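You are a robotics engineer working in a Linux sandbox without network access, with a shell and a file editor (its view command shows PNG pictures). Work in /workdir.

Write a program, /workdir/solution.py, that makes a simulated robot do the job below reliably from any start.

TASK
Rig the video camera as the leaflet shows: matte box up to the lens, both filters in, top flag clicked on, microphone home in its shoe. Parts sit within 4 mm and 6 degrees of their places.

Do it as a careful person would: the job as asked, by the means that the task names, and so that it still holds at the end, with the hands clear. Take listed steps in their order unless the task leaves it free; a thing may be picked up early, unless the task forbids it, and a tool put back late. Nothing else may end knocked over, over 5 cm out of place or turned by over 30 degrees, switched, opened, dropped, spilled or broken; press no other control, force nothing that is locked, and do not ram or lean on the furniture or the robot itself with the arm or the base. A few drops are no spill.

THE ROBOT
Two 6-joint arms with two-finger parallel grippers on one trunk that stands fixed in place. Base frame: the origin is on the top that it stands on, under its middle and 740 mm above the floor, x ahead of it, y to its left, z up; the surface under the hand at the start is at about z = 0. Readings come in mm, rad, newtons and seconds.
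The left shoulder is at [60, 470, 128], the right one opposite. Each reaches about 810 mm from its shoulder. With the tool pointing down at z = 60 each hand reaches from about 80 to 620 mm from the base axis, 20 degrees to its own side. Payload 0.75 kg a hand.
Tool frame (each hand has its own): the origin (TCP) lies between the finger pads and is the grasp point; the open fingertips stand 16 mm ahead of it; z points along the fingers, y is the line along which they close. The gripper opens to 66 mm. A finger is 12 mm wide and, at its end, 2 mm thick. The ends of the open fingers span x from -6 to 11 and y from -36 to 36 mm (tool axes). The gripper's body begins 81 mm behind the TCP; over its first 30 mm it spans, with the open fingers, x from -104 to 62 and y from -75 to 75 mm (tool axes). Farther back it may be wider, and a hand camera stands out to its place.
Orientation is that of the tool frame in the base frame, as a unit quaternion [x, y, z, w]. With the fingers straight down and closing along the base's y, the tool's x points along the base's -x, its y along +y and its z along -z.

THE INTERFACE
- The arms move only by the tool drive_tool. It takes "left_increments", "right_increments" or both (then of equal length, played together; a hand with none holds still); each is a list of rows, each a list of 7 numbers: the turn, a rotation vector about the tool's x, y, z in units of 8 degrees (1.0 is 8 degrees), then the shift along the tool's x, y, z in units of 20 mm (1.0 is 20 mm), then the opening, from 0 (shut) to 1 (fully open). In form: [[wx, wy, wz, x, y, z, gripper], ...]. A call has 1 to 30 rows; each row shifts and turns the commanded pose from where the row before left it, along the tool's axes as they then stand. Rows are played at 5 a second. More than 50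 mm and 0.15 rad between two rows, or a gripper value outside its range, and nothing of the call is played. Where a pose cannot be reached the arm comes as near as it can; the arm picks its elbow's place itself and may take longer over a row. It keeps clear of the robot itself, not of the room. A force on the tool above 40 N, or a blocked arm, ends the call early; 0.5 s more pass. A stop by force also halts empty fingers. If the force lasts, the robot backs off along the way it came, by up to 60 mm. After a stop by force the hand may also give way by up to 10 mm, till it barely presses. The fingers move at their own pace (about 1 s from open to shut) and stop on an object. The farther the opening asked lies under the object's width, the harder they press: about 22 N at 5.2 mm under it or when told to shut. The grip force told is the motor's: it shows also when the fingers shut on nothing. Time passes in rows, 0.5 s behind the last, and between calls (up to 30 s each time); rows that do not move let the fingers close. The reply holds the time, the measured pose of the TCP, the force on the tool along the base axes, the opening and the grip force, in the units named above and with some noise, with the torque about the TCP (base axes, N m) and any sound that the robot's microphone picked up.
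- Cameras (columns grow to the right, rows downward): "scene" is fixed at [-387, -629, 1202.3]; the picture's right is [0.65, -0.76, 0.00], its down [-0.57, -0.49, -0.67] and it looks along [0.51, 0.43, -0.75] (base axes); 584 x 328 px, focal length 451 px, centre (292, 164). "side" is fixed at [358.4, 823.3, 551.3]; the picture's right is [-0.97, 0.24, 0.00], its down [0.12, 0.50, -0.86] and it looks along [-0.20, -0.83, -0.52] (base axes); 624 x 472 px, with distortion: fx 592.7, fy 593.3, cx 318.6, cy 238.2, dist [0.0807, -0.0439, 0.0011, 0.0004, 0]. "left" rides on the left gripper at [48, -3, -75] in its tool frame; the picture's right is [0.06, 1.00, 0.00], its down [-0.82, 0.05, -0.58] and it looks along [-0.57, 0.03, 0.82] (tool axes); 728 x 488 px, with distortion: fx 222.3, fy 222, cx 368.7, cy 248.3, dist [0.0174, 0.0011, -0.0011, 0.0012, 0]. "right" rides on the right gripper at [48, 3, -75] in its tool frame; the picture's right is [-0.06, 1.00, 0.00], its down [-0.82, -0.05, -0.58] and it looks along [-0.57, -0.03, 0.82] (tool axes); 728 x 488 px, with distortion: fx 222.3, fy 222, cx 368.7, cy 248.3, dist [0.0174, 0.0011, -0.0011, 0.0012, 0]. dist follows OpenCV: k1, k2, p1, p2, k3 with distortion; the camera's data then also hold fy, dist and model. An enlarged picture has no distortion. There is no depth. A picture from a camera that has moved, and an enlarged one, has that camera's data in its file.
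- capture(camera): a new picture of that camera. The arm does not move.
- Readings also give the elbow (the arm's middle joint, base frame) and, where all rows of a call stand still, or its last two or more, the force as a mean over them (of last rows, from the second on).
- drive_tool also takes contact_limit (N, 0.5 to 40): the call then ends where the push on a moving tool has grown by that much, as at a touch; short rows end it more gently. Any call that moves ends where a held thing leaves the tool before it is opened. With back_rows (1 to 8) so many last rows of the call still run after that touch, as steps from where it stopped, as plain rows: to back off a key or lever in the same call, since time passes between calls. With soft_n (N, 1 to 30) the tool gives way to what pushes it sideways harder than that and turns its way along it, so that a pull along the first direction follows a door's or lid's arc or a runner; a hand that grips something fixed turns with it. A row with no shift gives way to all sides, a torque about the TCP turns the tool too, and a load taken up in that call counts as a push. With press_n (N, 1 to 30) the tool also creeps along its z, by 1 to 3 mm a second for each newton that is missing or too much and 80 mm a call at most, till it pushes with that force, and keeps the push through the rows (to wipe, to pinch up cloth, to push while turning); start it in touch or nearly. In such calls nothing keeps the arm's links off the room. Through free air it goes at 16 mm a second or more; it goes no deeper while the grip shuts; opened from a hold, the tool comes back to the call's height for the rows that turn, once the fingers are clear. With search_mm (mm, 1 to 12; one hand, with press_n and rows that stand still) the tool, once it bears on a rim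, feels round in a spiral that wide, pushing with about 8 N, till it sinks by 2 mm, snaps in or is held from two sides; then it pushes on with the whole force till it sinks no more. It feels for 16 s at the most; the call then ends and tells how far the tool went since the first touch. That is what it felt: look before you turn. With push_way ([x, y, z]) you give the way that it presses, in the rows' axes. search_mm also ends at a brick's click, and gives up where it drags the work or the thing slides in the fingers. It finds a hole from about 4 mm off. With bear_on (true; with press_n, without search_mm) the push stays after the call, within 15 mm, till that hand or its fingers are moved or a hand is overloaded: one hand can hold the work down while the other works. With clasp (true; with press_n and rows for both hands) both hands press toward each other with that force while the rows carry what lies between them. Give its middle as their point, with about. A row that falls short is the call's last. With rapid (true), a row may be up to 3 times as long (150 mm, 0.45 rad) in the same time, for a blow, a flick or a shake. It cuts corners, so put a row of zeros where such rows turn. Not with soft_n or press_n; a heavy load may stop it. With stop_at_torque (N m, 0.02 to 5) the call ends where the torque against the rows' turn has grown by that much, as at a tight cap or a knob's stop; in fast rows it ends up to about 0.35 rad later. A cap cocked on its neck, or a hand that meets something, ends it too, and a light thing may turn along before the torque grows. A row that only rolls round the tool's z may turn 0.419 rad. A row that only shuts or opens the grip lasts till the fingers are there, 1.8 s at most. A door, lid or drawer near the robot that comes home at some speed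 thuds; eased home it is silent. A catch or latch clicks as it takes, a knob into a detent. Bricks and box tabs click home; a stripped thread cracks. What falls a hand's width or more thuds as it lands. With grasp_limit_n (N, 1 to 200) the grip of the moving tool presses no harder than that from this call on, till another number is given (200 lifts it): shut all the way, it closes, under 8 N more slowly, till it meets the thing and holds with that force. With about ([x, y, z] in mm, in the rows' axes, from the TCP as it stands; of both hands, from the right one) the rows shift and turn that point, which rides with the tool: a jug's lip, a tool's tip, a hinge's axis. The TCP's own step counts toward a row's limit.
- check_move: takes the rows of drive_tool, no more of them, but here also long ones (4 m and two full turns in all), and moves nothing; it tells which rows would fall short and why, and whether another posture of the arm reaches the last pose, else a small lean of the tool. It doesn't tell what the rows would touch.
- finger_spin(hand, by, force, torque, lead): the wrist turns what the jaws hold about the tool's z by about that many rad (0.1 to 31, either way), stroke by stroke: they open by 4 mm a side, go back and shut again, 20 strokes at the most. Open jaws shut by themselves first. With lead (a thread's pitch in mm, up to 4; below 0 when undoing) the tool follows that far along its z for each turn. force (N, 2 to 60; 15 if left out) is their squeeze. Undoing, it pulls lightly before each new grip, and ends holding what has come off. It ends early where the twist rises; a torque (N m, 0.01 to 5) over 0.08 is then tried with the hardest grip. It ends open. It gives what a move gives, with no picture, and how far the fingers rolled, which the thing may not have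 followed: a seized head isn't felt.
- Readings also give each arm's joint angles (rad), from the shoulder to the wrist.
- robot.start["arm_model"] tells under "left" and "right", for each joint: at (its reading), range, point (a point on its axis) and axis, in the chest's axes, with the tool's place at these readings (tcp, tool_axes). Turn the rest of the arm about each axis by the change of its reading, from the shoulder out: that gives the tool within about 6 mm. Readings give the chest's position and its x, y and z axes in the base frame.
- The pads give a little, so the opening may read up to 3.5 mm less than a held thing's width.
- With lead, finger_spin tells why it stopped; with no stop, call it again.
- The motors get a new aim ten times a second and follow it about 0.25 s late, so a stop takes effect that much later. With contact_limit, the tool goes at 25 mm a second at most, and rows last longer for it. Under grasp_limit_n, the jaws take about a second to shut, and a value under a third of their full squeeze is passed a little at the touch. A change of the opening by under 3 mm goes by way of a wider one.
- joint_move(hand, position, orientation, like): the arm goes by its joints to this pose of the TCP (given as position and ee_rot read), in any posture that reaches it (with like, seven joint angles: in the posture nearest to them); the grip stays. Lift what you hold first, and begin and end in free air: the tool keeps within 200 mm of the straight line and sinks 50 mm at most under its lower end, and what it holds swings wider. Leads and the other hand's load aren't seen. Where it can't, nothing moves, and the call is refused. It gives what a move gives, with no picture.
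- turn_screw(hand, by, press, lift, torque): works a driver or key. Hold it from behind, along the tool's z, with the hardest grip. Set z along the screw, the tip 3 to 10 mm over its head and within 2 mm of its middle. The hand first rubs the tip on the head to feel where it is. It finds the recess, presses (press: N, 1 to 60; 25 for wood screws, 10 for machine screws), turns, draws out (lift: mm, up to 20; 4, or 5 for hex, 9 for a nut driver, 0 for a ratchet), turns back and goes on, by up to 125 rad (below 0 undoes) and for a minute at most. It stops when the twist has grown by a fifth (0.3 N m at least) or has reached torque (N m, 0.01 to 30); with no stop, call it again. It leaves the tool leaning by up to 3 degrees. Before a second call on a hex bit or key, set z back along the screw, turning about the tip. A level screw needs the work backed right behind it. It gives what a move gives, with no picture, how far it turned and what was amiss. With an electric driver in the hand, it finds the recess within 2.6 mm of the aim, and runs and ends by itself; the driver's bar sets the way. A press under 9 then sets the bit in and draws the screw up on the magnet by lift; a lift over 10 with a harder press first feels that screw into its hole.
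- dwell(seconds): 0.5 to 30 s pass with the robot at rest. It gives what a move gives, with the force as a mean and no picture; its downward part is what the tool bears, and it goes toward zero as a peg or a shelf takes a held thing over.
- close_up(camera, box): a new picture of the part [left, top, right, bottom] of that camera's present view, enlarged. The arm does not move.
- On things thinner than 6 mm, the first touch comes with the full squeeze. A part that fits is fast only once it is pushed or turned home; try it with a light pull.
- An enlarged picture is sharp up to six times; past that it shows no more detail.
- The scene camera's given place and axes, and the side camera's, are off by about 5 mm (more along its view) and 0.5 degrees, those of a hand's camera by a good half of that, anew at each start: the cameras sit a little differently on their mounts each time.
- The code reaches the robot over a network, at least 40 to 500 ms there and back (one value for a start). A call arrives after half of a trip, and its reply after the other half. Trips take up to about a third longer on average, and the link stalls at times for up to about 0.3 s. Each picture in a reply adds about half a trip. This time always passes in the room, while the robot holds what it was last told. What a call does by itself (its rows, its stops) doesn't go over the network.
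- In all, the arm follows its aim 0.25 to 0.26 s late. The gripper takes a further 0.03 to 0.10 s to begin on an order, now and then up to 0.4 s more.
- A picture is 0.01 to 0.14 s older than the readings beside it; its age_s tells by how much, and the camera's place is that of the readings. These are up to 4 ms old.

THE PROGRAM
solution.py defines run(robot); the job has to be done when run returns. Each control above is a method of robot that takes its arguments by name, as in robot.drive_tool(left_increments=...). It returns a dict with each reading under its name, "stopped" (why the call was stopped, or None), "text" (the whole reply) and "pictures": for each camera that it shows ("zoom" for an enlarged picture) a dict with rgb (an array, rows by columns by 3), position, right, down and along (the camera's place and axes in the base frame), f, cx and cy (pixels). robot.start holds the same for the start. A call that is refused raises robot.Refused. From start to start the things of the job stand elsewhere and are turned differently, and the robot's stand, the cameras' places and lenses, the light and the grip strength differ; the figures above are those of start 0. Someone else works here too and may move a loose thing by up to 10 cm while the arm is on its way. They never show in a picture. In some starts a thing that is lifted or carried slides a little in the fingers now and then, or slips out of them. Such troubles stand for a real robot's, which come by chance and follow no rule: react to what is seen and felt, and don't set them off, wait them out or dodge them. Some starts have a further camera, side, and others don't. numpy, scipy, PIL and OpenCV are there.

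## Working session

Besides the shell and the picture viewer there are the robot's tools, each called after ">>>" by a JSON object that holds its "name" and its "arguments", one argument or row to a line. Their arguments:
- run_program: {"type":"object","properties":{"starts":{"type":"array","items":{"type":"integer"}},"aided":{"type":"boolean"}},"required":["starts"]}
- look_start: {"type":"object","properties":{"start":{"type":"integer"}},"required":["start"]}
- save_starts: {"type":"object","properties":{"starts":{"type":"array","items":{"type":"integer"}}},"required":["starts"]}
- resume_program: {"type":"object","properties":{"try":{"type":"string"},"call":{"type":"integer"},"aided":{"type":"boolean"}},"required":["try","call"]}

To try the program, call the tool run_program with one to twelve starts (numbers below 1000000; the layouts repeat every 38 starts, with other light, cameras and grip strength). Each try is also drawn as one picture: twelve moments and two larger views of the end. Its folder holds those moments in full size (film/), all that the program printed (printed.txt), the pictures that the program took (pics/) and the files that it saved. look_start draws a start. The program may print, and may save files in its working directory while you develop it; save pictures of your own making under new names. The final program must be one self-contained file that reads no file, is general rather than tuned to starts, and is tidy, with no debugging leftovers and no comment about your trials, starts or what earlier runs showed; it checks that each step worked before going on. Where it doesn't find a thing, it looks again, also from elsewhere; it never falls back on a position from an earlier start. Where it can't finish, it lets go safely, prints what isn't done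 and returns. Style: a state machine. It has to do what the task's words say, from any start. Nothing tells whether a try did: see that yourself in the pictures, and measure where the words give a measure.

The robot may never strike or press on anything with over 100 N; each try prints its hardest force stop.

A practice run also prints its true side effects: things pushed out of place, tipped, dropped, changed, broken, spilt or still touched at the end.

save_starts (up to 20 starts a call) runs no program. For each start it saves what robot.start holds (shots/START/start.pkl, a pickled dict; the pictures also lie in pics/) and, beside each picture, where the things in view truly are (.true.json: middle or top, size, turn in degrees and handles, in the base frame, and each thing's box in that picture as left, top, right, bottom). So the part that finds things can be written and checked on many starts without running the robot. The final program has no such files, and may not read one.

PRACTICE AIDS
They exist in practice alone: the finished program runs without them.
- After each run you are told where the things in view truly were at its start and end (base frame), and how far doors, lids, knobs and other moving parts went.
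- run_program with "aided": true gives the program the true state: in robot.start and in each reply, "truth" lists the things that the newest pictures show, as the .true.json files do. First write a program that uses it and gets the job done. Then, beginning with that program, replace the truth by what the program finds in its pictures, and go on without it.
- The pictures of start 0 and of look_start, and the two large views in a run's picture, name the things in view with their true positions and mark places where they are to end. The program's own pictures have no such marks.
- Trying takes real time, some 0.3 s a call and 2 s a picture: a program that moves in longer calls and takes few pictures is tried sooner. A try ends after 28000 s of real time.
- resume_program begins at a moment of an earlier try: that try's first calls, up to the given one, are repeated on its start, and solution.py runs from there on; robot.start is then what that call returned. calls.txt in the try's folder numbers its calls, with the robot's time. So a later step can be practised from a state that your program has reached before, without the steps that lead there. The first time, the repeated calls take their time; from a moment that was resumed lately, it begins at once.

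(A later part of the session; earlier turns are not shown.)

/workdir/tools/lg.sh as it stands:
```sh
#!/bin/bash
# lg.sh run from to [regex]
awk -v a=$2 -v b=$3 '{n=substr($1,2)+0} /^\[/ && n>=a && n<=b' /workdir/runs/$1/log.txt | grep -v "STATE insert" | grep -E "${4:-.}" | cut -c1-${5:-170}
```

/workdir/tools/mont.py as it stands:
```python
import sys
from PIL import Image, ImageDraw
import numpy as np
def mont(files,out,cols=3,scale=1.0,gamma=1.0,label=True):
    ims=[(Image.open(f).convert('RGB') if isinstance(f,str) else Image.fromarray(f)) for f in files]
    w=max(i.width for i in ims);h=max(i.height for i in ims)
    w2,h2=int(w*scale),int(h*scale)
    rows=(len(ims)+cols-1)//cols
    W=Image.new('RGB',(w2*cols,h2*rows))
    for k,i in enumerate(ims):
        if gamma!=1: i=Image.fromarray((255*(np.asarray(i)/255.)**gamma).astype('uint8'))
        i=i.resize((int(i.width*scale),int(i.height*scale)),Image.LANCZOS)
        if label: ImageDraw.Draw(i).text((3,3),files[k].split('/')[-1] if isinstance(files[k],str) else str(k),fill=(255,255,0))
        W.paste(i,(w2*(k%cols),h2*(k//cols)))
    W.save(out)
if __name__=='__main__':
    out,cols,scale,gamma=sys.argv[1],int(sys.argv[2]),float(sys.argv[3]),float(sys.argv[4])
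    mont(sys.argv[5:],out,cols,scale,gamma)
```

```bash
cd /workdir; cat src/l_fit.py; sed -n 1,110p src/j_hands.py
```

```text
# ----------------------------------------------------------------- fitting

class Fitting:
    """One part in one hand, on its way into its place."""

    def __init__(self, hands, name, hand, grip):
        self.hands, self.world, self.vision = hands, hands.world, hands.vision
        self.name, self.hand, self.grip = name, hand, grip
        self.part, self.host, self.arm = PARTS[name], PLACES[name][0], hands.arms[hand]
        self.balks, self.stuck, self.aside, self.lag = 0, False, np.zeros(2), np.zeros(6)
        self.hold_on_arrival = self.hold_at_entry = None

    def pick_up(self, back=0):
        """The hand's pose for taking the part where it lies, or so far back from that."""
        return backed(self.world.where(self.name) @ self.grip.pose, back)

    def held(self):
        return self.arm.opening == 0 and max(self.grip.width - 5, 0.7) < self.arm.gap < self.grip.width + 4

    def depth(self):
        return self.hands.depth(self.name)

    def entered(self):
        """Whether the whole nose has been seen to go in."""
        return self.hold_at_entry is not None

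    def engaged(self):
        return self.entered() or self.hands.engaged(self.name)

    def nearly_home(self):
        return self.entered() and self.depth() > self.part.slide - 5

    def hold(self):
        """The hand's pose on the part. Once in, that swivels between the pads, and the hand need not follow."""
        T = self.world.where(self.hand, self.name)
        swivel = rotvec(inv(self.hold_at_entry) @ T)[1] if self.entered() else 0.0
        return T @ shift(*PAD) @ turn((np.clip(swivel, -2 * DEG, 2 * DEG) - swivel) * Y) @ shift(*-PAD)

    def box_gap(self):
        """How far the box that takes this part stands from the lens."""
        return self.hands.miss('box')[0] if self.host == 'box' else 0.0

    def goal(self, depth, aside=(0, 0)):
        """The hand's pose for the part to be so far in. A part that is in the box draws the box toward the lens."""
        part, place = self.part, self.hands.home(self.name)
        if self.host == 'box' and self.engaged():
            draw = np.clip(self.box_gap() + 0.7, 0, 0.5 + 4 * self.depth() / part.slide)
            place = place @ shift(-draw)
            if self.entered():
                place = self.hands.home('box', max(self.box_gap() - draw, -0.7)) @ PLACES[self.name][1]
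        cant = part.cant * np.clip(2 - depth / (part.bite + 3), 0, 1)
        lead = part.lead + (depth - part.slide) * part.way + aside @ part.across
        return place @ shift(*lead) @ turn(cant) @ shift(*-part.lead) @ self.hold()

    def move(self, *poses, pace=2.0, force=np.zeros(3)):
        """Glides through the poses and pushes with the force, given in the part's axes, at its leading point."""
        push = self.hands.home(self.name)[:3, :3] @ force, apply(self.world.where(self.name, self.hand), self.part.lead)
        stopped = self.arm.creep(self.hands.stations(self.hand, poses) + self.lag, pace, False, push)
        if stopped or not self.held():
            raise Setback(stopped or f'the {TITLES[self.name]} is no longer in the hand')

    def insist(self, goal, pace):
        """Moves to the goal, and from then on aims the joints further by some of what they fell short."""
        def limited(turns, mm):
            return turns / max(1, norm(turns * Arm.LEVER) / mm)

        self.move(goal, pace=pace)
        short = self.world.joints_for(self.hand, goal) - self.arm.q
        self.lag = limited(0.9 * self.lag + 0.6 * limited(short, 4), 7 if self.entered() else 3)

    def look(self, camera):
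        """Looks at the nose and its opening, or at the whole part once the nose is in; tells what was seen."""
        shape, own = SHAPES[self.name], camera == self.hand
        if self.depth() > self.part.bite or (own and self.name == 'box'):
            spans = np.c_[shape.low - 20, shape.high + 20]
        else:
            spans = self.part.nose[:, None] + np.outer([28, shape.high[1] + 24, 28], [-1, 1])
        names = [self.name, self.host][::1 if own else -1] + ['rig'] * (self.host == 'box')
        return self.vision.look(camera, names, apply(self.world.where(self.name), corners(*spans)))

    def gauge(self):
        """Measures how the part sits in the hand, where it may have slid and swivelled; tells if that worked."""
        world, cameras, pads = self.world, (self.hand, *self.vision.fixed, OTHER[self.hand]), shift(*PAD)
        world.loosen(self.name, spread6(1.5, 3), world.where(self.hand, self.name) @ pads)
        if not self.held() or self.vision.look(self.hand, [self.name]):
            return self.held()
        reach = norm(apply(world.where(self.name, self.hand), SHAPES[self.name].points) - PAD).max()
        around = apply(world.where(self.hand), PAD + reach * directions(30))
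        poses = [pads @ turn(swivel * DEG * Y) @ inv(self.grip.pose @ pads) for swivel in range(-105, 106, 15)]
        return self.vision.decide(self.name, self.hand, poses, spread6((5, 1, 5), (4, 6, 4)), pads,
                                  {camera: self.vision.shoot(camera, around) for camera in cameras})

    def slipped(self):
        """Whether the part sits quite otherwise in the hand than it was taken."""
        change = offset(inv(self.grip.pose) @ self.hold())
        return norm(change[:3]) > 8 or norm(change[3:]) > 10 * DEG

    def as_held(self):
        return self.hand, self.grip._replace(pose=self.hold())

    def inspect(self):
        """Measures the part against what takes it, allowing that all of them have given a little.

        With each balk the other hand looks first, so that one camera's mismatch does not last.
        """
        world, seen = self.world, []
        first = OTHER[self.hand] if self.balks % 2 else self.hand
        world.loosen(self.name, spread6(0.3, (0.5, 1.2, 0.5)), self.grip.pose @ shift(*PAD))
        world.unsettle('rig', 0.2, 0.1)
        if self.host == 'box':
            world.loosen('box', spread6((1.0, 0.1, 0.1), (0.1, 0.4, 0.3)), shift(-8, 0, 16))
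        for camera in (first, OTHER[first], *self.vision.fixed):
            seen += self.look(camera)
            if min(seen.count(self.name), seen.count(self.host)) > 1:
                break
        for name in (self.name, self.host):
            if name not in seen:
                raise Setback(f'the {TITLES[name]} is not where it should be')
        if self.depth() < 1.5:
            self.hold_at_entry = None
        elif not self.entered() and self.engaged() and self.depth() > self.part.bite:
            self.hold_at_entry = self.hold()
        for name in [self.name] * self.entered() + ['box'] * (self.host == 'box'):
            self.hands.confine(name)

    def line_up(self):
        """Holds the part in free air, just short of its opening and square to it."""
        self.lag, aside = np.zeros(6), self.aside + self.part.hover
        self.move(self.goal(-3.5, aside))
        self.inspect()
        if not self.engaged():
            lead = self.world.where(self.name, self.hand) @ shift(*self.part.lead)
            self.hands.trim(self.hand, self.goal(-3.5, aside), lead, spread6(0.4 + 1.5 * abs(self.part.way), 0.6))

    def probe(self, depth):
        """Goes on to that depth and pushes lightly while circling."""
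        self.insist(self.goal(depth, self.aside), 1.2)
        swing, force = min(0.7 + 0.3 * self.balks, 1.8), min(1.5 + 0.25 * self.balks, 3.0)
        circles = [self.goal(depth, self.aside + swing * np.sin(a / 4) * np.array([np.cos(a), np.sin(a)]))
                   for a in np.linspace(0, 4 * np.pi, 11)]
        self.move(*circles, pace=0.8, force=force * self.part.way)

    def advance(self):
        """One step further in: by feel at the opening or where the part sticks, else in a longer stride."""
        before = max(self.depth(), 0)
        if self.stuck or not self.entered():
            stride = 3 if 0 <= self.part.bite - before < 2 else 1.5
            self.probe(before + stride)
        else:
            stride = min(before + 4, 18, self.part.slide - before)
            self.insist(self.goal(before + stride), 2)
        self.inspect()
        if not self.entered() and norm(rotvec(inv(self.hold_on_arrival) @ self.hold())) > 12 * DEG:
            raise Setback(f'the {TITLES[self.name]} has turned in the fingers')
        self.stuck = self.depth() - before < max(1, 0.4 * stride) or not (self.engaged() or self.depth() < 1.5)
        if self.stuck and not self.nearly_home():
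            self.balks += 1
            self.aside = np.array([np.cos(2.4 * self.balks), np.sin(2.4 * self.balks)]) * (self.balks > 3)
            if self.engaged():
                self.ease_back(2)
            else:
                self.line_up()

    def ease_back(self, mm):
        self.move(self.goal(self.depth() - mm - norm(self.lag * Arm.LEVER) / 3, self.aside))
        self.inspect()

    def press(self, force):
        """Pushes the part home, and eases off again."""
        self.move(self.goal(self.part.slide + 1), pace=1, force=force * self.part.way)
        self.insist(self.goal(self.part.slide), 1)
        self.inspect()

    def shortfall(self):
        """How far the part, or the box that takes it, is from its stop."""
        return max(-self.hands.miss(self.name)[:3] @ self.part.way, self.box_gap())

    def back_out(self):
        """Draws a part that has barely entered out again, step by step; tells whether it is free."""
        for _ in range(5):
            if -2 < self.depth() < 20 and not self.nearly_home():
                self.ease_back(7)
        return self.depth() < 0


# ------------------------------------------------------------------- parts

PAD = np.array([3.5, 0, 12])
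LIFT, STANDOFF = 40, 60

# The tool's pose on a part, the width between the pads, the opening to come with, and whether it serves for fitting.
Grip = collections.namedtuple('Grip', 'pose width opening fits')


def grips(point, closing, width, opening, fits=True, step=4):
    """Grips with the pads at `point`, leaning every way about the line along which they close."""
    frames = [rot(lean * DEG * closing) @ np.c_[np.cross(Z, side * closing), side * closing, -Z]
              for lean in range(-180, 180, step) for side in (1, -1)]
    return [Grip(pose(R, point - R @ PAD), width, opening, fits) for R in frames]


def backed(T, mm):
    """A tool pose drawn back and up by so much."""
    return shift(*(mm * unit(Z - T[:3, 2]))) @ T


class Part:
    """How a part is held, which of its directions may be up when it is set down, and how it goes into its place.

    It slides along its axis `way` for `slide` mm, with the middle or a corner of its nose, `lead`, going first.
    It is canted by the rotation vector `cant` till, `bite` mm in, the whole nose has entered.
    Where a floor leads up to the opening, it is lined up with the shift `hover` off that floor.
    """

    def __init__(self, holds, ups, way, slide, nose, bite, lead=0 * X, cant=0 * X, hover=0 * X):
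        self.grips, self.ups = holds, ups
        self.way, self.slide, self.bite, self.cant = way, slide, bite, cant
        self.nose, self.lead = np.array(nose, float), nose + lead
        self.across = np.eye(3)[way == 0]
        self.hover = self.across @ hover


def filter_part(side):
    """A filter is fitted by the edges of its tab; one that has fallen may also be pinched by its frame."""
    by_tab = [grip._replace(fits=grip.pose[2, 2] < -0.35) for grip in grips((0, 21 * side, 96.5), Y, 26, 42)]
    rims = [(21 * side, 96), (-20 * side, 75), (0, 6), *itertools.product((-32, 32), (10, 40, 70))]
    pinches = [grip for y, z in rims for grip in grips((0, y, z), X, 8, 24, False, 15)]
    return Part(by_tab + pinches, [Z, X, -X], -Z, 81, (0, 0, 0), 7, 37 * side * Y, -3 * side * DEG * X)


BOX_GRIPS = grips((0, 0, 134.5), X, 55.8, 66) + [
    grip for side in (-1, 1) for x, y, width in ((19, 44.5, 3), (-20, 35.5, 21))
    for grip in grips((x, y * side, 100), Y, width, width + 18, False, 10)]
FLAG_GRIPS = grips((-26.5, 0, 7.5), Y, 41.8, 58) + [
    grip for y in (-13, 0, 13) for grip in grips((-26.5, y, 10), X, 18, 32, False, 6)]
MIC_GRIPS = [grip._replace(pose=shift(z=30) @ turn(roll * DEG * X) @ grip.pose)
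             for roll in range(-105, 106, 15) for grip in grips((-10, 0, -5), Y, 23.1, 42, step=6)]
PARTS = {'box': Part(BOX_GRIPS, [Z, Y, -Y], -X, 65.95, (-27.95, 0, 15.85), 6),
         'red': filter_part(-1),
         'blue': filter_part(1),
         'flag': Part(FLAG_GRIPS, [Z, X], -Z, 8.15, (-26.5, 0, 0), 3),
         'mic': Part(MIC_GRIPS, [Z, unit([0, 7, 1]), unit([0, -7, 1])], X, 30, (17.9, 0, 1.7), 5, hover=2.5 * Z)}


class Hands:
    """Motions of the two hands, guided by the estimate."""

    def __init__(self, world, vision):
        self.world, self.vision, self.arms = world, vision, world.arms
        self.failed_grips, self.failed_spots = [], []

    def goto(self, hand, q):
        """Takes an arm to a posture by a free way."""
        stations = Room(self.world, hand).route(q)
        if stations is None:
            raise Setback(f'no free way for the {hand} arm')
        self.arms[hand].travel(stations)

    def lookout(self, hand, bearing=20, radius=200):
        """A high posture that looks down on the table, turned inward by the bearing; by default that of rest."""
        arm = self.arms[hand]
        inward = -bearing * DEG * np.sign(arm.shoulder[1])
        ahead = pose(rot(np.pi * Y), (radius, 0, 130 + 0.2 * radius))
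        return arm.inverse(shift(*arm.shoulder) @ turn(inward * Z) @ ahead)

    def park(self, *hands):
        for hand in hands:
            if abs(self.arms[hand].q - self.lookout(hand)).max() > 0.05:
                self.goto(hand, self.lookout(hand))

    def visit(self, room, postures):
        """Takes the first of the postures that an arm can reach with ample room; tells whether there was one."""
        for q in postures:
            stations = room.route(q, thorough=False) if room.clearance(q) > 20 else None
            if stations is not None:
                room.arm.travel(stations)
                return True
        return False

    def stations(self, hand, poses):
        """Joint angles along straight lines from where the hand is through the poses."""
        found, A = [], self.world.where(hand)
        for B in poses:
            step = offset(inv(A) @ B)
            n = int(max(norm(step[:3]) / 10, norm(step[3:]) / 0.08)) + 1
            found += [self.world.joints_for(hand, A @ nudge(step * k / n)) for k in range(1, n + 1)]
            A = B
        return np.array([self.arms[hand].within_range(q) for q in found])

    def glide(self, hand, *poses, **manner):
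        """Moves the hand along straight lines through the poses."""
        return self.arms[hand].creep(self.stations(hand, poses), **manner)

    def trim(self, hand, goal, frame, tolerance):
        """Nudges the fewest joints till a frame that rides with the hand is within the tolerances of its goal."""
```

```bash
cd /workdir; tools/lg.sh 050_start221 745 1761 "SETBACK|PLAN|STATE (obs|rel)" 200 | head -70; cat tools/ov.py; ls runs/050_start221/; cat runs/050_start221/printed.txt | tail -30
```

```text
[769 1551s] SETBACK the microphone does not go in
[784 1592s] PLAN [784] +Z0(322,279,21) ? l23 lean0 >fit
[806 1630s] STATE observe mic left gap 21.80 (-2.8 -0.4 -0.1 | -0.1 -0.5 -1.5)
[862 1730s] STATE release mic left gap 21.40 (-2.9 -0.3 -0.3 | 2.5 -0.4 -0.5)
[876 1764s] PLAN [876] +Z8(315,137,179) ? l23 lean5 >fit
[886 1783s] STATE observe mic left gap 22.10 (1.2 -1.0 0.5 | -1.5 -8.8 4.1)
[937 1889s] SETBACK the microphone has turned in the fingers
[951 1910s] STATE observe mic left gap 21.40 (1.6 -1.6 0.7 | -8.4 -11.6 0.4)
[981 1970s] STATE release mic left gap 21.40 (1.7 -0.8 0.3 | -1.4 -11.3 0.9)
[995 2004s] PLAN [995] +Z8(315,134,179) ? l23 lean8 >fit
[1005 2022s] STATE observe mic left gap 21.80 (1.6 -0.9 -0.8 | -0.3 -1.0 1.9)
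[1054 2120s] STATE release mic left gap 21.40 (1.8 0.7 -1.5 | 9.9 -2.8 -0.4)
[1068 2156s] PLAN [1068] +Z11(316,137,179) ? l23 lean11 >fit
[1079 2176s] STATE observe mic left gap 21.40 (-1.7 -0.8 -1.0 | 0.1 -0.2 0.0)
[1127 2271s] STATE release mic left gap 21.40 (-1.6 0.5 -1.3 | 9.0 0.0 -0.1)
[1142 2312s] PLAN [1142] +Z6(314,134,179) ? l23 lean12 >fit
[1155 2336s] STATE observe mic left gap 21.80 (4.3 -1.1 1.8 | -1.0 -6.8 2.0)
[1196 2415s] STATE release mic left gap 21.40 (4.4 -1.2 1.8 | -4.5 -7.3 -0.4)
[1210 2450s] PLAN [1210] +Z10(316,134,179) ? l23 lean10 >fit
[1220 2467s] STATE observe mic left gap 22.10 (0.6 -1.1 0.5 | -0.3 -4.0 2.7)
[1253 2538s] STATE release mic left gap 21.40 (0.8 0.8 -0.9 | 11.7 -5.9 -1.0)
[1267 2574s] PLAN [1267] +Z6(315,136,179) ? l23 lean6 >fit
[1276 2590s] STATE observe mic left gap 21.40 (0.1 -0.8 -0.8 | -0.7 0.4 -0.3)
[1307 2651s] STATE release mic left gap 21.40 (0.2 0.5 -1.4 | 7.3 0.6 0.2)
[1321 2686s] PLAN [1321] +Z10(315,137,179) ? l23 lean10 >fit
[1333 2708s] STATE observe mic left gap 21.40 (-2.6 -0.8 -1.1 | -0.0 0.6 -0.2)
[1373 2792s] SETBACK the microphone has turned in the fingers
[1387 2816s] STATE observe mic left gap 21.40 (-2.8 -2.9 -0.7 | -14.7 1.9 -0.5)
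[1450 2934s] STATE release mic left gap 21.40 (-2.9 -1.8 -1.1 | -6.3 2.2 -0.3)
[1465 2975s] PLAN [1465] +Z11(316,138,179) ? l23 lean11 >fit
[1475 2994s] STATE observe mic left gap 21.80 (0.1 -1.0 -0.8 | 0.0 1.1 1.9)
[1554 3144s] STATE release mic left gap 21.40 (0.0 -0.5 -1.0 | 3.4 1.5 0.6)
[1568 3177s] PLAN [1568] +Z9(314,131,179) ? l23 lean9 >fit
[1579 3196s] STATE observe mic left gap 21.80 (0.5 -1.0 -0.5 | -0.3 -2.5 1.6)
[1608 3256s] STATE release mic left gap 21.40 (0.6 0.6 -1.1 | 11.9 -2.5 0.0)
[1622 3293s] PLAN [1622] +Z10(315,137,179) ? l23 lean10 >fit
[1633 3313s] STATE observe mic left gap 21.40 (-3.0 -1.0 -0.5 | -0.3 -0.4 -0.5)
[1666 3381s] STATE release mic left gap 21.40 (-3.1 -1.7 -0.3 | -5.9 -0.4 -0.3)
[1681 3421s] PLAN [1681] +Z7(317,134,179) ? l23 lean12 >fit
[1692 3442s] STATE observe mic left gap 26.90 (-1.3 -0.9 -1.9 | -3.1 2.4 10.2)
[1749 3557s] STATE release mic left gap 21.40 (2.4 -0.7 -1.7 | 2.1 -2.5 0.8)
# ov.py rundir cols scale call...
import sys,pickle,glob,numpy as np,cv2
sys.path.insert(0,'/workdir/tools')
from mont import mont
from PIL import Image
d=glob.glob('/workdir/runs/'+sys.argv[1])[0];S,calls,fits=pickle.load(open(d+'/log.pkl','rb'));ims=[];k=float(sys.argv[3])
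files=sorted((f for f in glob.glob(d+'/pics/*.png') if '/000_' not in f[len(d):]),key=lambda f:int(f.split('/')[-1].split('_')[0]));pc=[i+1 for i,c in enumerate(calls) if c[2]['pictures']]
if len(files)!=len(pc): print('count',len(files),len(pc))
F=dict(zip(pc,files))
for a in sys.argv[4:]:
    a,*crop=a.split(':');raw=a.endswith('r');c=int(a.rstrip('r'))
    f=[F[c]] if c in F else []
    if not f: print('no picture',c);continue
    im=np.uint8(255*(np.asarray(Image.open(f[0]).convert('RGB'))/255)**.6);im=cv2.resize(im,None,fx=k,fy=k,interpolation=cv2.INTER_AREA if k<1 else cv2.INTER_CUBIC)
    for x in fits:
        if x['call']==c and not raw:
            for u,v in (x['uv'].astype(float)+.5)*k-.5: 
                if k>1.6: cv2.circle(im,(int(round(u)),int(round(v))),1,(255,0,255) if im[min(int(v),im.shape[0]-1),min(int(u),im.shape[1]-1),1]>130 else (0,255,0),-1)
                else: im[min(int(round(v)),im.shape[0]-1),min(int(round(u)),im.shape[1]-1)]=(0,255,0) if x['q']>.45 else (255,0,255)
    if crop: l,t,r,b=[int(float(x)*k) for x in crop[0].split(',')];im=im[t:b,l:r].copy()
    cv2.putText(im,str(c),(20,14),0,.5,(255,255,0));ims.append(im)
mont(ims,'/workdir/view/a.png',int(sys.argv[2]),1.0,label=False)
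calls.txt
film
film.png
log.pkl
log.txt
pics
printed.txt
snaps.pkl
solution.py
lift: the microphone is no longer in the hand
  [384] +Z47(255,444,24) ? l23 lean37 >fit
insert: the microphone does not go in
insert: the microphone does not go in
  [784] +Z0(322,279,21) ? l23 lean0 >fit
insert: the microphone has turned in the fingers
insert: the microphone has turned in the fingers
Not in place: microphone
box b0 0.3>0.2; red b0 1.6>2.1; blue b0 -0.4>0.8; flag b0 0.2>1.2; mic b0 1.2>0.9; mic b0 0.9>0.7; mic b1 0.7>0.9; mic b1 1.0>0.8; mic b0 0.9>1.1; mic b0 1.1>0.9; mic b0 0.9>0.9; mic b0 0.9>0.8; mic b1 0.8>0.6; mic b0 0.7>0.8; mic b0 0.8>0.8; mic b2 0.8>0.8
```

```bash
cd /workdir; tools/lg.sh 050_start221 800 890 "" 200 | head -130; cat src/c_models.py | sed -n 1,147p
```

```text
[801 1626s]   fit left mic q0.90 n144 s0 (-0.0 -0.0 -0.0 | 0.0 0.1 0.4) 
[802 1626s]   fit left mic q0.85 n98 s0 (-0.0 -0.0 0.0 | 0.0 0.1 0.0) 
[802 1626s]   fit left rig q0.93 n80 s2 (0.0 -0.1 -0.0 | -0.6 -0.2 0.4) 
[805 1630s]   fit left mic q0.89 n143 s0 (0.0 0.0 0.0 | 0.0 -0.0 0.1) 
[806 1630s]   fit left mic q0.85 n98 s0 (-0.0 -0.0 0.0 | 0.0 0.1 0.1) 
[806 1630s]   fit left rig q0.82 n122 s2 (-0.2 -0.8 -0.3 | -0.7 0.1 -0.0) 
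[806 1630s] STATE observe mic left gap 21.80 (-2.8 -0.4 -0.1 | -0.1 -0.5 -1.5)
[809 1639s]   fit left mic q0.85 n100 s0 (-0.1 -0.0 0.1 | 0.0 0.4 0.3) 
[809 1639s]   fit left rig q0.83 n122 s10 (-0.6 -1.9 0.1 | -0.9 0.1 -0.5) 
[810 1639s]   fit right rig q0.80 n287 s2 (0.4 -1.8 0.1 | 0.0 -0.1 0.4) 
[810 1639s]   fit right mic q0.48 n144 s1 (0.1 0.6 -0.6 | 1.6 -0.1 0.0) 
[810 1639s]   fit right mic q0.49 n145 s1 (0.3 0.8 0.5 | 6.8 1.8 0.8) WIDE
[811 1639s]   fit scene rig q0.86 n166 s4 (-0.3 -0.9 0.9 | 0.0 0.1 0.3) 
[811 1639s]   fit scene mic q0.76 n65 s0 (0.0 0.2 -0.0 | -0.1 -0.2 0.3) 
[811 1639s]  err d-17.6 (-47.6 2.0 16.9 | 0.4 0.3 0.3) grip (-2.9 -0.6 -0.0 | -0.3 -0.2 -1.2) b0 lag0.0
[813 1645s]   fit left mic q0.89 n97 s0 (-0.0 0.0 0.1 | -0.0 0.2 0.1) 
[813 1645s]   fit left rig q0.74 n145 s2 (-0.4 -0.3 -0.0 | -0.5 0.4 0.2) 
[814 1645s]   fit right rig q0.82 n282 s0 (0.2 -0.4 0.3 | 0.0 -0.1 -0.1) 
[814 1645s]   fit right mic q0.59 n156 s1 (0.5 0.2 -0.4 | -0.2 -0.2 0.0) 
[814 1645s]   fit right mic q0.58 n156 s2 (0.7 -0.6 -0.3 | -6.7 -0.2 -0.1) WIDE
[814 1645s]  err d-6.1 (-36.1 1.0 3.0 | 0.2 0.1 -0.3) grip (-2.9 -0.6 -0.1 | -0.3 -0.2 -1.1) b0 lag0.0
[817 1652s]  trim (-2.6 1.0 0.5 | 0.2 0.1 -0.3) 3 (-0.8 -0.3 0.1 | -0.0 0.1 -0.2)
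[820 1661s]   fit left mic q0.89 n98 s0 (-0.0 0.0 0.1 | 0.0 0.2 0.2) 
[820 1661s]   fit left rig q0.81 n135 s2 (-0.6 -0.3 -0.3 | -0.4 0.3 -0.3) 
[821 1661s]   fit right rig q0.84 n278 s0 (0.2 -0.1 -0.1 | 0.0 -0.0 0.1) 
[821 1661s]   fit right mic q0.62 n145 s5 (0.1 0.5 0.0 | 2.4 0.3 -0.2) 
[821 1661s]   fit right mic q0.57 n142 s1 (0.3 -1.4 -1.2 | -4.3 -1.9 1.3) WIDE
[821 1661s]  err d1.8 (-28.2 1.8 1.1 | 2.1 0.1 0.2) grip (-2.9 -0.8 0.1 | -2.2 0.1 -1.0) b0 lag1.2
[824 1671s]   fit left mic q0.88 n116 s0 (0.1 0.0 -0.1 | -0.0 -0.7 0.1) 
[824 1671s]   fit left rig q0.91 n127 s0 (0.1 -0.1 0.1 | -0.0 -0.0 0.1) 
[825 1671s]   fit right rig q0.84 n279 s0 (-0.0 -0.0 -0.0 | -0.0 -0.0 0.0) 
[825 1671s]   fit right mic q0.60 n138 s6 (1.1 -0.1 -0.5 | 0.0 -0.8 0.4) 
[825 1671s]   fit right mic q0.63 n145 s1 (0.9 0.6 -0.3 | 4.6 -0.2 0.2) WIDE
[825 1671s]  err d5.0 (-25.0 2.0 -0.1 | -0.1 -1.3 0.0) grip (-2.8 -0.8 -0.4 | -1.9 -1.1 -0.8) b0 lag1.8
[827 1676s]   fit left mic q0.89 n115 s0 (-0.1 0.0 0.1 | 0.0 0.5 -0.0) 
[827 1676s]   fit left rig q0.82 n100 s0 (-0.2 0.0 -0.5 | 0.0 0.0 0.0) 
[828 1676s]   fit right rig q0.83 n240 s0 (-0.1 -0.1 0.2 | 0.0 -0.0 0.0) 
[828 1676s]   fit right mic q0.73 n142 s2 (0.8 -0.1 0.4 | -0.8 -0.3 0.2) 
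[828 1676s]  err d11.5 (-18.5 0.7 0.6 | -0.9 0.3 0.0) grip (-2.8 -0.7 -0.2 | -1.1 -0.8 -0.8) b0 lag1.8
[830 1680s]   fit left mic q0.90 n117 s0 (-0.1 -0.0 -0.1 | 0.0 0.2 -0.0) 
[830 1680s]   fit left rig q0.90 n104 s1 (0.2 -0.1 -0.2 | -0.0 -0.3 -0.2) 
[831 1680s]   fit right rig q0.80 n214 s0 (0.1 -0.0 0.2 | -0.0 -0.1 0.0) 
[831 1680s]   fit right mic q0.81 n129 s1 (0.1 0.1 0.1 | 0.0 0.4 -0.1) 
[831 1680s]  err d24.7 (-5.3 2.2 -0.2 | -0.4 0.8 0.1) grip (-2.9 -0.6 -0.1 | -0.4 -0.3 -0.8) b0 lag0.9
[833 1684s]   fit left mic q0.90 n118 s0 (0.1 0.0 0.0 | -0.0 -0.3 0.1) 
[833 1684s]   fit left rig q0.93 n114 s1 (-0.4 -0.0 -0.1 | 0.1 0.3 0.3) 
[834 1684s]   fit right rig q0.81 n206 s0 (0.1 -0.2 0.1 | -0.0 -0.1 -0.1) 
[834 1684s]   fit right mic q0.83 n122 s10 (0.4 -0.6 -0.1 | -3.3 0.1 0.1) 
[834 1684s]  err d28.5 (-1.5 -0.6 -0.2 | -3.0 -0.2 0.1) grip (-2.9 -0.3 -0.2 | 2.5 -0.5 -0.8) b0 lag0.8
[834 1684s] STATE seat mic left gap 21.40 (-2.9 -0.3 -0.2 | 2.5 -0.5 -0.8)
[837 1691s]   fit left mic q0.91 n116 s0 (-0.0 0.0 0.0 | -0.0 -0.1 0.0) 
[837 1691s]   fit left rig q0.87 n106 s1 (0.7 -0.2 0.0 | -0.1 -0.2 -0.2) 
[838 1691s]   fit right rig q0.76 n200 s0 (-0.1 0.1 0.1 | 0.0 -0.1 0.0) 
[838 1691s]   fit right mic q0.82 n127 s8 (0.4 0.6 0.1 | 2.3 0.3 -0.2) 
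[838 1691s]  err d28.0 (-2.0 0.3 -0.9 | 1.6 0.5 -0.1) grip (-2.9 -0.4 -0.2 | 0.6 -0.3 -0.8) b0 lag1.0
[841 1697s]   fit left mic q0.89 n119 s0 (0.0 -0.0 0.0 | 0.0 -0.2 0.1) 
[841 1697s]   fit left rig q0.88 n115 s2 (-0.9 0.4 -0.3 | 0.1 0.5 0.3) 
[842 1697s]   fit right rig q0.80 n213 s0 (0.0 -0.1 0.1 | -0.0 -0.1 -0.1) 
[842 1697s]   fit right mic q0.79 n123 s1 (0.4 -0.2 0.1 | -0.4 0.1 0.1) 
[842 1697s]  err d28.6 (-1.4 -0.5 0.3 | -0.4 -0.1 -0.1) grip (-2.9 -0.4 -0.2 | 1.0 -0.5 -0.7) b0 lag1.0
[845 1704s]   fit left mic q0.92 n118 s0 (-0.0 0.0 0.0 | -0.0 -0.1 0.0) 
[845 1704s]   fit left rig q0.85 n108 s2 (0.5 -0.1 -0.3 | -0.1 -0.3 -0.3) 
[846 1704s]   fit right rig q0.82 n212 s0 (0.1 -0.1 -0.1 | -0.0 -0.1 0.0) 
[846 1704s]   fit right mic q0.83 n124 s5 (0.0 -0.3 0.0 | -1.9 0.4 0.1) 
[846 1704s]  err d27.4 (-2.6 0.6 0.4 | -1.6 0.1 0.2) grip (-2.9 -0.2 -0.2 | 2.6 -0.3 -0.6) b0 lag0.8
[849 1710s]   fit left mic q0.90 n118 s0 (0.1 -0.0 -0.0 | 0.0 -0.2 0.0) 
[849 1710s]   fit left rig q0.79 n111 s0 (0.3 -0.2 -0.2 | -0.0 -0.2 -0.1) 
[850 1710s]   fit right rig q0.80 n215 s0 (0.1 -0.0 0.0 | 0.0 -0.1 0.1) 
[850 1710s]   fit right mic q0.81 n123 s1 (0.5 0.2 -0.0 | 0.3 0.1 -0.1) 
[850 1710s]  err d28.1 (-1.9 0.4 0.3 | 0.1 0.0 0.0) grip (-2.9 -0.3 -0.3 | 2.3 -0.4 -0.6) b0 lag0.6
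[853 1716s]   fit left mic q0.91 n119 s0 (-0.0 -0.0 0.1 | 0.0 -0.1 0.1) 
[853 1716s]   fit left rig q0.97 n109 s0 (0.1 0.1 -0.1 | -0.0 0.2 0.1) 
[854 1716s]   fit right rig q0.81 n208 s0 (-0.1 -0.1 0.0 | -0.1 -0.1 -0.1) 
[854 1716s]   fit right mic q0.82 n122 s1 (0.1 -0.2 -0.0 | -0.4 0.3 -0.0) 
[854 1716s]  err d27.9 (-2.1 2.2 -0.4 | -0.5 0.1 0.2) grip (-2.9 -0.2 -0.2 | 3.0 -0.3 -0.6) b0 lag1.2
[857 1723s]   fit left mic q0.88 n121 s0 (0.0 -0.0 0.0 | 0.0 -0.2 0.0) 
[857 1723s]   fit left rig q0.77 n109 s0 (0.0 -0.1 -0.1 | 0.0 -0.0 -0.1) 
[858 1723s]   fit right rig q0.78 n215 s0 (0.0 0.0 0.0 | 0.0 -0.1 0.0) 
[858 1723s]   fit right mic q0.79 n123 s1 (0.4 0.2 -0.1 | 0.8 0.1 -0.1) 
[858 1723s]  err d28.0 (-2.0 0.4 0.2 | 0.7 0.0 0.1) grip (-2.9 -0.3 -0.3 | 2.3 -0.4 -0.5) b0 lag0.8
[861 1730s]   fit left mic q0.90 n120 s0 (0.0 0.0 0.1 | -0.0 -0.1 0.1) 
[861 1730s]   fit left rig q0.88 n121 s1 (0.4 -0.3 -0.2 | -0.0 -0.3 -0.2) 
[862 1730s]   fit right rig q0.79 n205 s0 (0.1 -0.2 0.1 | -0.1 -0.1 0.1) 
[862 1730s]   fit right mic q0.80 n123 s1 (0.5 0.0 -0.1 | -0.4 0.1 -0.0) 
[862 1730s]  err d29.1 (-0.9 -0.3 0.9 | -0.2 -0.0 -0.1) grip (-2.9 -0.3 -0.3 | 2.5 -0.4 -0.5) b0 lag0.5
[862 1730s] STATE release mic left gap 21.40 (-2.9 -0.3 -0.3 | 2.5 -0.4 -0.5)
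[865 1737s]   fit left mic q0.80 n171 s43 (-4.6 0.8 -12.6 | -0.1 -8.2 -0.7) 
[865 1737s]   fit left mic q0.79 n171 s7 (-4.7 0.8 -12.8 | -0.1 -8.2 -0.7) WIDE
[865 1737s]   fit left rig q0.95 n216 s3 (0.7 0.6 -0.8 | 0.6 0.4 0.5) 
[866 1737s]   fit right rig q0.77 n158 s4 (-1.1 2.0 0.0 | -0.2 -0.0 -0.1) 
[866 1737s]   fit right mic q0.88 n111 s2 (-0.0 0.1 0.4 | 0.3 0.7 -0.1) 
[866 1737s]  err d29.0 (-1.0 -0.3 -8.1 | -0.4 -7.5 -0.8) grip  b0 lag0.5
[866 1737s] STATE check_box mic
[871 1753s]   fit left rig q0.79 n379 s3 (1.0 1.1 0.0 | 0.4 0.4 0.2) 
[871 1753s]   fit left box q0.75 n342 s3 (-0.4 0.5 0.4 | 0.5 0.3 -1.0) 
[872 1753s]   fit left rig q0.81 n476 s1 (0.2 -0.4 0.6 | 0.1 0.2 0.2) 
[872 1753s]   fit left box q0.79 n415 s1 (0.1 -0.1 0.2 | -0.2 -0.4 -0.2) 
[872 1753s]  box (0.9 -0.4 0.4 | -0.9 -0.4 -1.3)
[872 1753s] STATE choose mic
[872 1753s] STATE plan mic
[876 1764s] PLAN [876] +Z8(315,137,179) ? l23 lean5 >fit
[876 1764s] STATE approach mic
[879 1770s]   fit left rig q0.80 n366 s1 (0.5 -0.7 0.1 | -0.4 -0.4 -0.1) 
[879 1770s]   fit left mic q0.88 n184 s3 (-0.1 0.1 -1.1 | 0.1 -0.7 -0.1) 
[881 1774s]   fit left rig q0.79 n341 s0 (0.6 -0.7 0.2 | -0.2 -0.2 -0.1) 
[881 1774s]   fit left mic q0.88 n192 s1 (0.3 0.0 -0.5 | 0.1 -0.3 -0.1) 
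[883 1778s]   fit left rig q0.75 n272 s0 (0.2 -0.4 0.2 | -0.2 -0.1 -0.1) 
[883 1778s]   fit left mic q0.87 n196 s21 (0.4 -0.2 -0.3 | 0.1 -0.2 1.9) 
[883 1778s]   fit left mic q0.88 n196 s0 (0.5 -0.2 -0.4 | 0.0 -0.3 2.0) WIDE
[884 1781s]  trim (0.1 -0.9 -1.7 | -0.4 0.0 1.9) 1 (0.5 0.3 -1.0 | -0.3 0.2 0.4)
[884 1781s] STATE grasp mic
[886 1783s]   fit left mic q0.61 n179 s8 (1.7 0.9 2.3 | 0.1 7.7 3.6) 
[886 1783s]   fit left mic q0.79 n178 s2 (0.9 0.7 3.6 | -0.0 8.5 3.7) WIDE
[886 1783s] STATE observe mic left gap 22.10 (1.2 -1.0 0.5 | -1.5 -8.8 4.1)
[889 1790s]   fit left mic q0.78 n158 s0 (-0.0 -0.1 -0.1 | 0.0 -0.1 -0.0) 
[889 1790s]   fit left rig q0.86 n204 s0 (-0.2 -0.4 -0.1 | -0.1 -0.1 -0.7) 
[890 1790s]   fit right rig q0.83 n300 s3 (-0.2 -1.2 -1.5 | -0.1 0.1 -0.4) 
[890 1790s]   fit right mic q0.79 n127 s2 (0.0 1.5 -0.5 | 7.6 -0.0 -0.3) 
[890 1790s]  err d25.5 (-4.5 3.1 -8.3 | 7.0 0.6 4.7) grip (1.3 -0.1 -0.1 | 6.4 -9.0 5.0) b0 lag0.0
# ------------------------------------------------------------------ models
# Each thing's x points the way the lens does, and its origin lies under its middle.

def rig_shape():
    s = Shape()
    s.block((-125.1, 79.7), (-55, 55), (2, 13), 'steel', 1.4, 0.6)
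    s.block((-100, -20.3), (-44.7, 44.7), (13, 55.3), 'black', 1.5)
    s.block((-85, -36), (-28, 28), (55.3, 79.5), 'steel', 1.2, 0.3)
    s.block((-110.35, -10.35), (-40, 40), (79.5, 167.9), 'grey', 4.9)
    s.turned((0, 0, 122.55), X, [(-10.35, 29.4), (57.8, 29.4), (59.05, 27.85)], 'black')
    for x in (21.5, 24.3):
        s.ring((x, 0, 122.55), X, 29.4, np.pi / 2, weight=2, owner=len(s.planes) - 1)
    s.ring((59.05, 0, 122.55), X, 23.05)
    s.ring((-25.1, -40, 146.7), -Y, 7.2)
    s.outline([(-102.5, -40, 113), (-42.3, -40, 113), (-42.3, -40, 155.6), (-102.5, -40, 155.6)], -Y)
    for side in (-1, 1):
        s.turned((0, 30.1 * side, 37.2), X, [(-20.3, 7.5), (122.85, 7.5), (125, 6)], 'steel')
        s.block((-77.4, -47.4), (10.6 * side, 13.45 * side), (167.9, 171.9), 'steel', 0.4)
        s.block((-75.4, -47.4), (7 * side, 13.45 * side), (171.9, 175), 'steel', 0.4)
    s.block((-47.4, -43.4), (-13.45, 13.45), (167.9, 175), 'steel', 0.4)
    return s.done()


def box_shape():
    s = Shape()
    wide, slot, floor, top = 46, 37.9, 59.85, 141.85
    s.block((-27.95, 11.9), (-wide, wide), (0, 31.85), 'black')
    s.block((-25.9, -0.15), (-15.8, 15.8), (31.85, 54.9), 'black', 1.3)
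    for side in (-1, 1):
        s.ring((-27.95, 30.1 * side, 15.85), -X, 7.9, weight=2)
        s.ring((11.9, 30.1 * side, 15.85), X, 7.9, weight=2)
        s.block((-28, 1.6), (slot * side, wide * side), (floor, top), 'black', 0.65)
        s.block((1.6, 28), (43.05 * side, wide * side), (57.9, 137), 'black', 0.65)
        s.block((-15.3, -11.1), (30.2 * side, slot * side), (floor, top), 'black', 0.65, 0.5)
        s.turned((17, 12 * side, 0), Z, [(top, 2.95), (148.85, 2.95), (150, 1.8)], 'steel')
        s.line((1.6, wide * side, floor), (1.6, wide * side, top), side * Y)
        s.line((-28, slot * side, floor), (-28, slot * side, top), -X)
    s.line((1.6, -wide, top), (1.6, wide, top), Z, weight=2)
    for xs in ((-28, -24.1), (-2.45, 1.6)):
        s.block(xs, (-slot, slot), (125.85, top), 'black', 0.65)
        s.block(xs, (-slot, slot), (floor, 75.9), 'black', 0.65)
        for side in (-1, 1):
            s.block(xs, (25 * side, slot * side), (75.9, 125.85), 'black', 0.65)
    s.block((-28, 1.6), (-wide, wide), (54.9, floor), 'black', 0.65)
    s.block((1.6, 28), (-wide, wide), (54.9, 57.9), 'black', 0.65)
    s.block((1.6, 28), (-wide, wide), (137, top), 'black', 0.65)
    return s.done()


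def filter_shape(colour, side):
    s = Shape()
    s.block((-4, 4), (-37, 37), (0, 12), colour, 1.15)
    s.block((-4, 4), (-37, 37), (67.9, 81.9), colour, 1.15)
    s.block((-4, 4), (-37, -28), (12, 67.9), colour, 1.15)
    s.block((-4, 4), (28, 37), (12, 67.9), colour, 1.15)
    s.block((-1, 1), (-28, 28), (12, 67.9), 'glass')
    s.block((-4, 4), (8 * side, 34.05 * side), (81.9, 106), colour, 2.1)
    return s.done()


def stand_shape():
    s = Shape()
    s.block((-55, 55), (-52, 52), (0, 29.9), 'wood')
    for x in (-24, 24):
        s.outline([(x - 5, -38.1, 29.9), (x + 5, -38.1, 29.9), (x + 5, 38.1, 29.9), (x - 5, 38.1, 29.9)], Z)
    return s.done()


def flag_shape():
    s = Shape()
    s.block((-35.5, -17.5), (-21, 21), (0, 15.9), 'grey')
    half = [(-17.5, 46.05), (28.7, 55.05), (32.3, 54.45), (34.9, 52.15), (35.8, 49.05)]
    s.plate([(x, -y) for x, y in half] + half[::-1], (0, 1.8), 'black')
    for y, (z, out) in itertools.product((-12.1, 12.1), ((0, -Z), (15.9, Z))):
        s.outline([(-30, y - 3.47, z), (-23, y - 3.47, z), (-23, y + 3.47, z), (-30, y + 3.47, z)], out, 2)
    return s.done()


def mic_shape():
    s = Shape()
    s.block((-6.1, 17.9), (-10, 10), (0, 3.4), 'black', 0.4)
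    s.block((-2.1, 13.85), (-5.95, 5.95), (3.4, 22), 'black', 0.6)
    s.turned((0, 0, 30), X, [(-39.35, 10.25), (-38.25, 11.5), (0.85, 11.5)], 'black')
    s.turned((0, 0, 30), X, [(0.85, 11.9), (3.9, 14), (34.85, 14), (41, 11)], 'orange')
    return s.done()


def leaflet_shape():
    s = Shape()
    face = np.array([(-210, -96, 1), (210, -96, 1), (210, 53, 265), (-210, 53, 265)])
    out = unit(np.cross(face[1] - face[0], face[2] - face[1]))
    s.hull([*face, *(face - 3 * out)], 'paper')
    s.hull([(x, y, z) for x in (-200, 200) for y, z in ((-90, 0), (96, 0), (20, 195))], 'paper')
    s.outline(face, out, 2)
    return s.done()


@functools.lru_cache(None)
def hand_shape(gap, padding=0):
    """The gripper in its tool frame, with its body padded; its edges are those that its own camera sees."""
    s = Shape()
    tip = [(-1.35, 0, 15), (8.25, 0, 15), (-1.35, 2.5, 15), (8.25, 2.5, 15)]
    knuckle = [(-22.7, 5.8, -45), (20.7, 5.8, -45), (-22.7, 27.5, -45), (20.7, 27.5, -45)]
    for side in (-1, 1):
        def placed(points):
            return (np.array(points) + [0, gap / 2, 0]) * [1, side, 1]
        s.hull(placed(tip + knuckle))
        s.hull(placed([*knuckle, *corners((-26, 26), (6, 40), (-42, -84))]))
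        for a, b in (((-1.35, 0, 15), (-22.7, 5.8, -45)), ((8.25, 0, 14.9), (-1.35, 0, 15)),
                     ((8.25, 2.55, 14.9), (15.5, 17.1, -20)), ((4.1, 2.6, -12), (7.85, 4.35, -30))):
            s.line(*placed([a, b]), unit([1, -0.5 * side, -1]), weight=2)
    for spans in (((-30, 25), (-75, 75), (-118, -84)), ((-38, 30), (-38, 38), (-225, -118)),
                  ((-114, -38), (-26, 26), (-165, -98)), ((25, 66), (-16, 16), (-105, -86))):
        s.hull(corners(*np.add(spans, (-padding, padding))))
    return s.done()


def post_shape(*lengths):
    """Round bars, each given by its ends and its radius."""
    s = Shape()
    for a, b, radius in lengths:
        along = np.subtract(b, a)
        s.turned(a, unit(along), [(0, radius), (norm(along), radius)], 'black', 0)
    return s.done()


SHAPES = {'rig': rig_shape(), 'box': box_shape(), 'stand': stand_shape(), 'flag': flag_shape(), 'mic': mic_shape(),
          'red': filter_shape('red', -1), 'blue': filter_shape('blue', 1), 'leaflet': leaflet_shape()}
LIMB = post_shape((-35 * Z, 335 * Z, 48))
PEDESTAL = post_shape((-128 * Z, -115 * Z, 110), (-115 * Z, -45 * Z, 70), (-45 * Z, 20 * Z, 50))
TRUNK = post_shape((0 * Z, 60 * Z, 48), (60 * Z, 105 * Z, 38), ((-14, 0, 100), (-168, 0, 564), 22),
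                   ((-168, 0, 564), (-168, 0, 720), 22), ((-130, -50, 665), (-130, 50, 665), 35))

# Where each part belongs: on what, and where in the frame of that.
PLACES = {'box': ('rig', shift(87.05, 0, 21.35)),
          'red': ('box', shift(-19.65, 0, 60.85)),
          'blue': ('box', shift(-6.8, 0, 60.85)),
          'flag': ('box', shift(43.5, 0, 141.85)),
          'mic': ('rig', shift(-65.3, 0, 168.1))}
# The table's near right and far left corners, from the rig in its middle; walls meet at the far one.
BENCH = np.array([(-370, -590), (390, 590)])
LENS_FRONT = (59.05, 0, 135)
IN_STAND = {'red': shift(24, 0, 8), 'blue': shift(-24, 0, 8)}
TITLES = {'rig': 'video camera', 'box': 'matte box', 'red': 'red filter', 'blue': 'blue filter', 'flag': 'top flag',
          'mic': 'microphone', 'stand': 'filter stand', 'leaflet': 'leaflet'}
```

```bash
cd /workdir; python3 tools/ov.py 050_start221 3 0.9 487r 486r 862r 861r 866r 865r; python3 -c "
from PIL import Image;print(Image.open('view/a.png').size)"
```

```text
(1965, 872)
```

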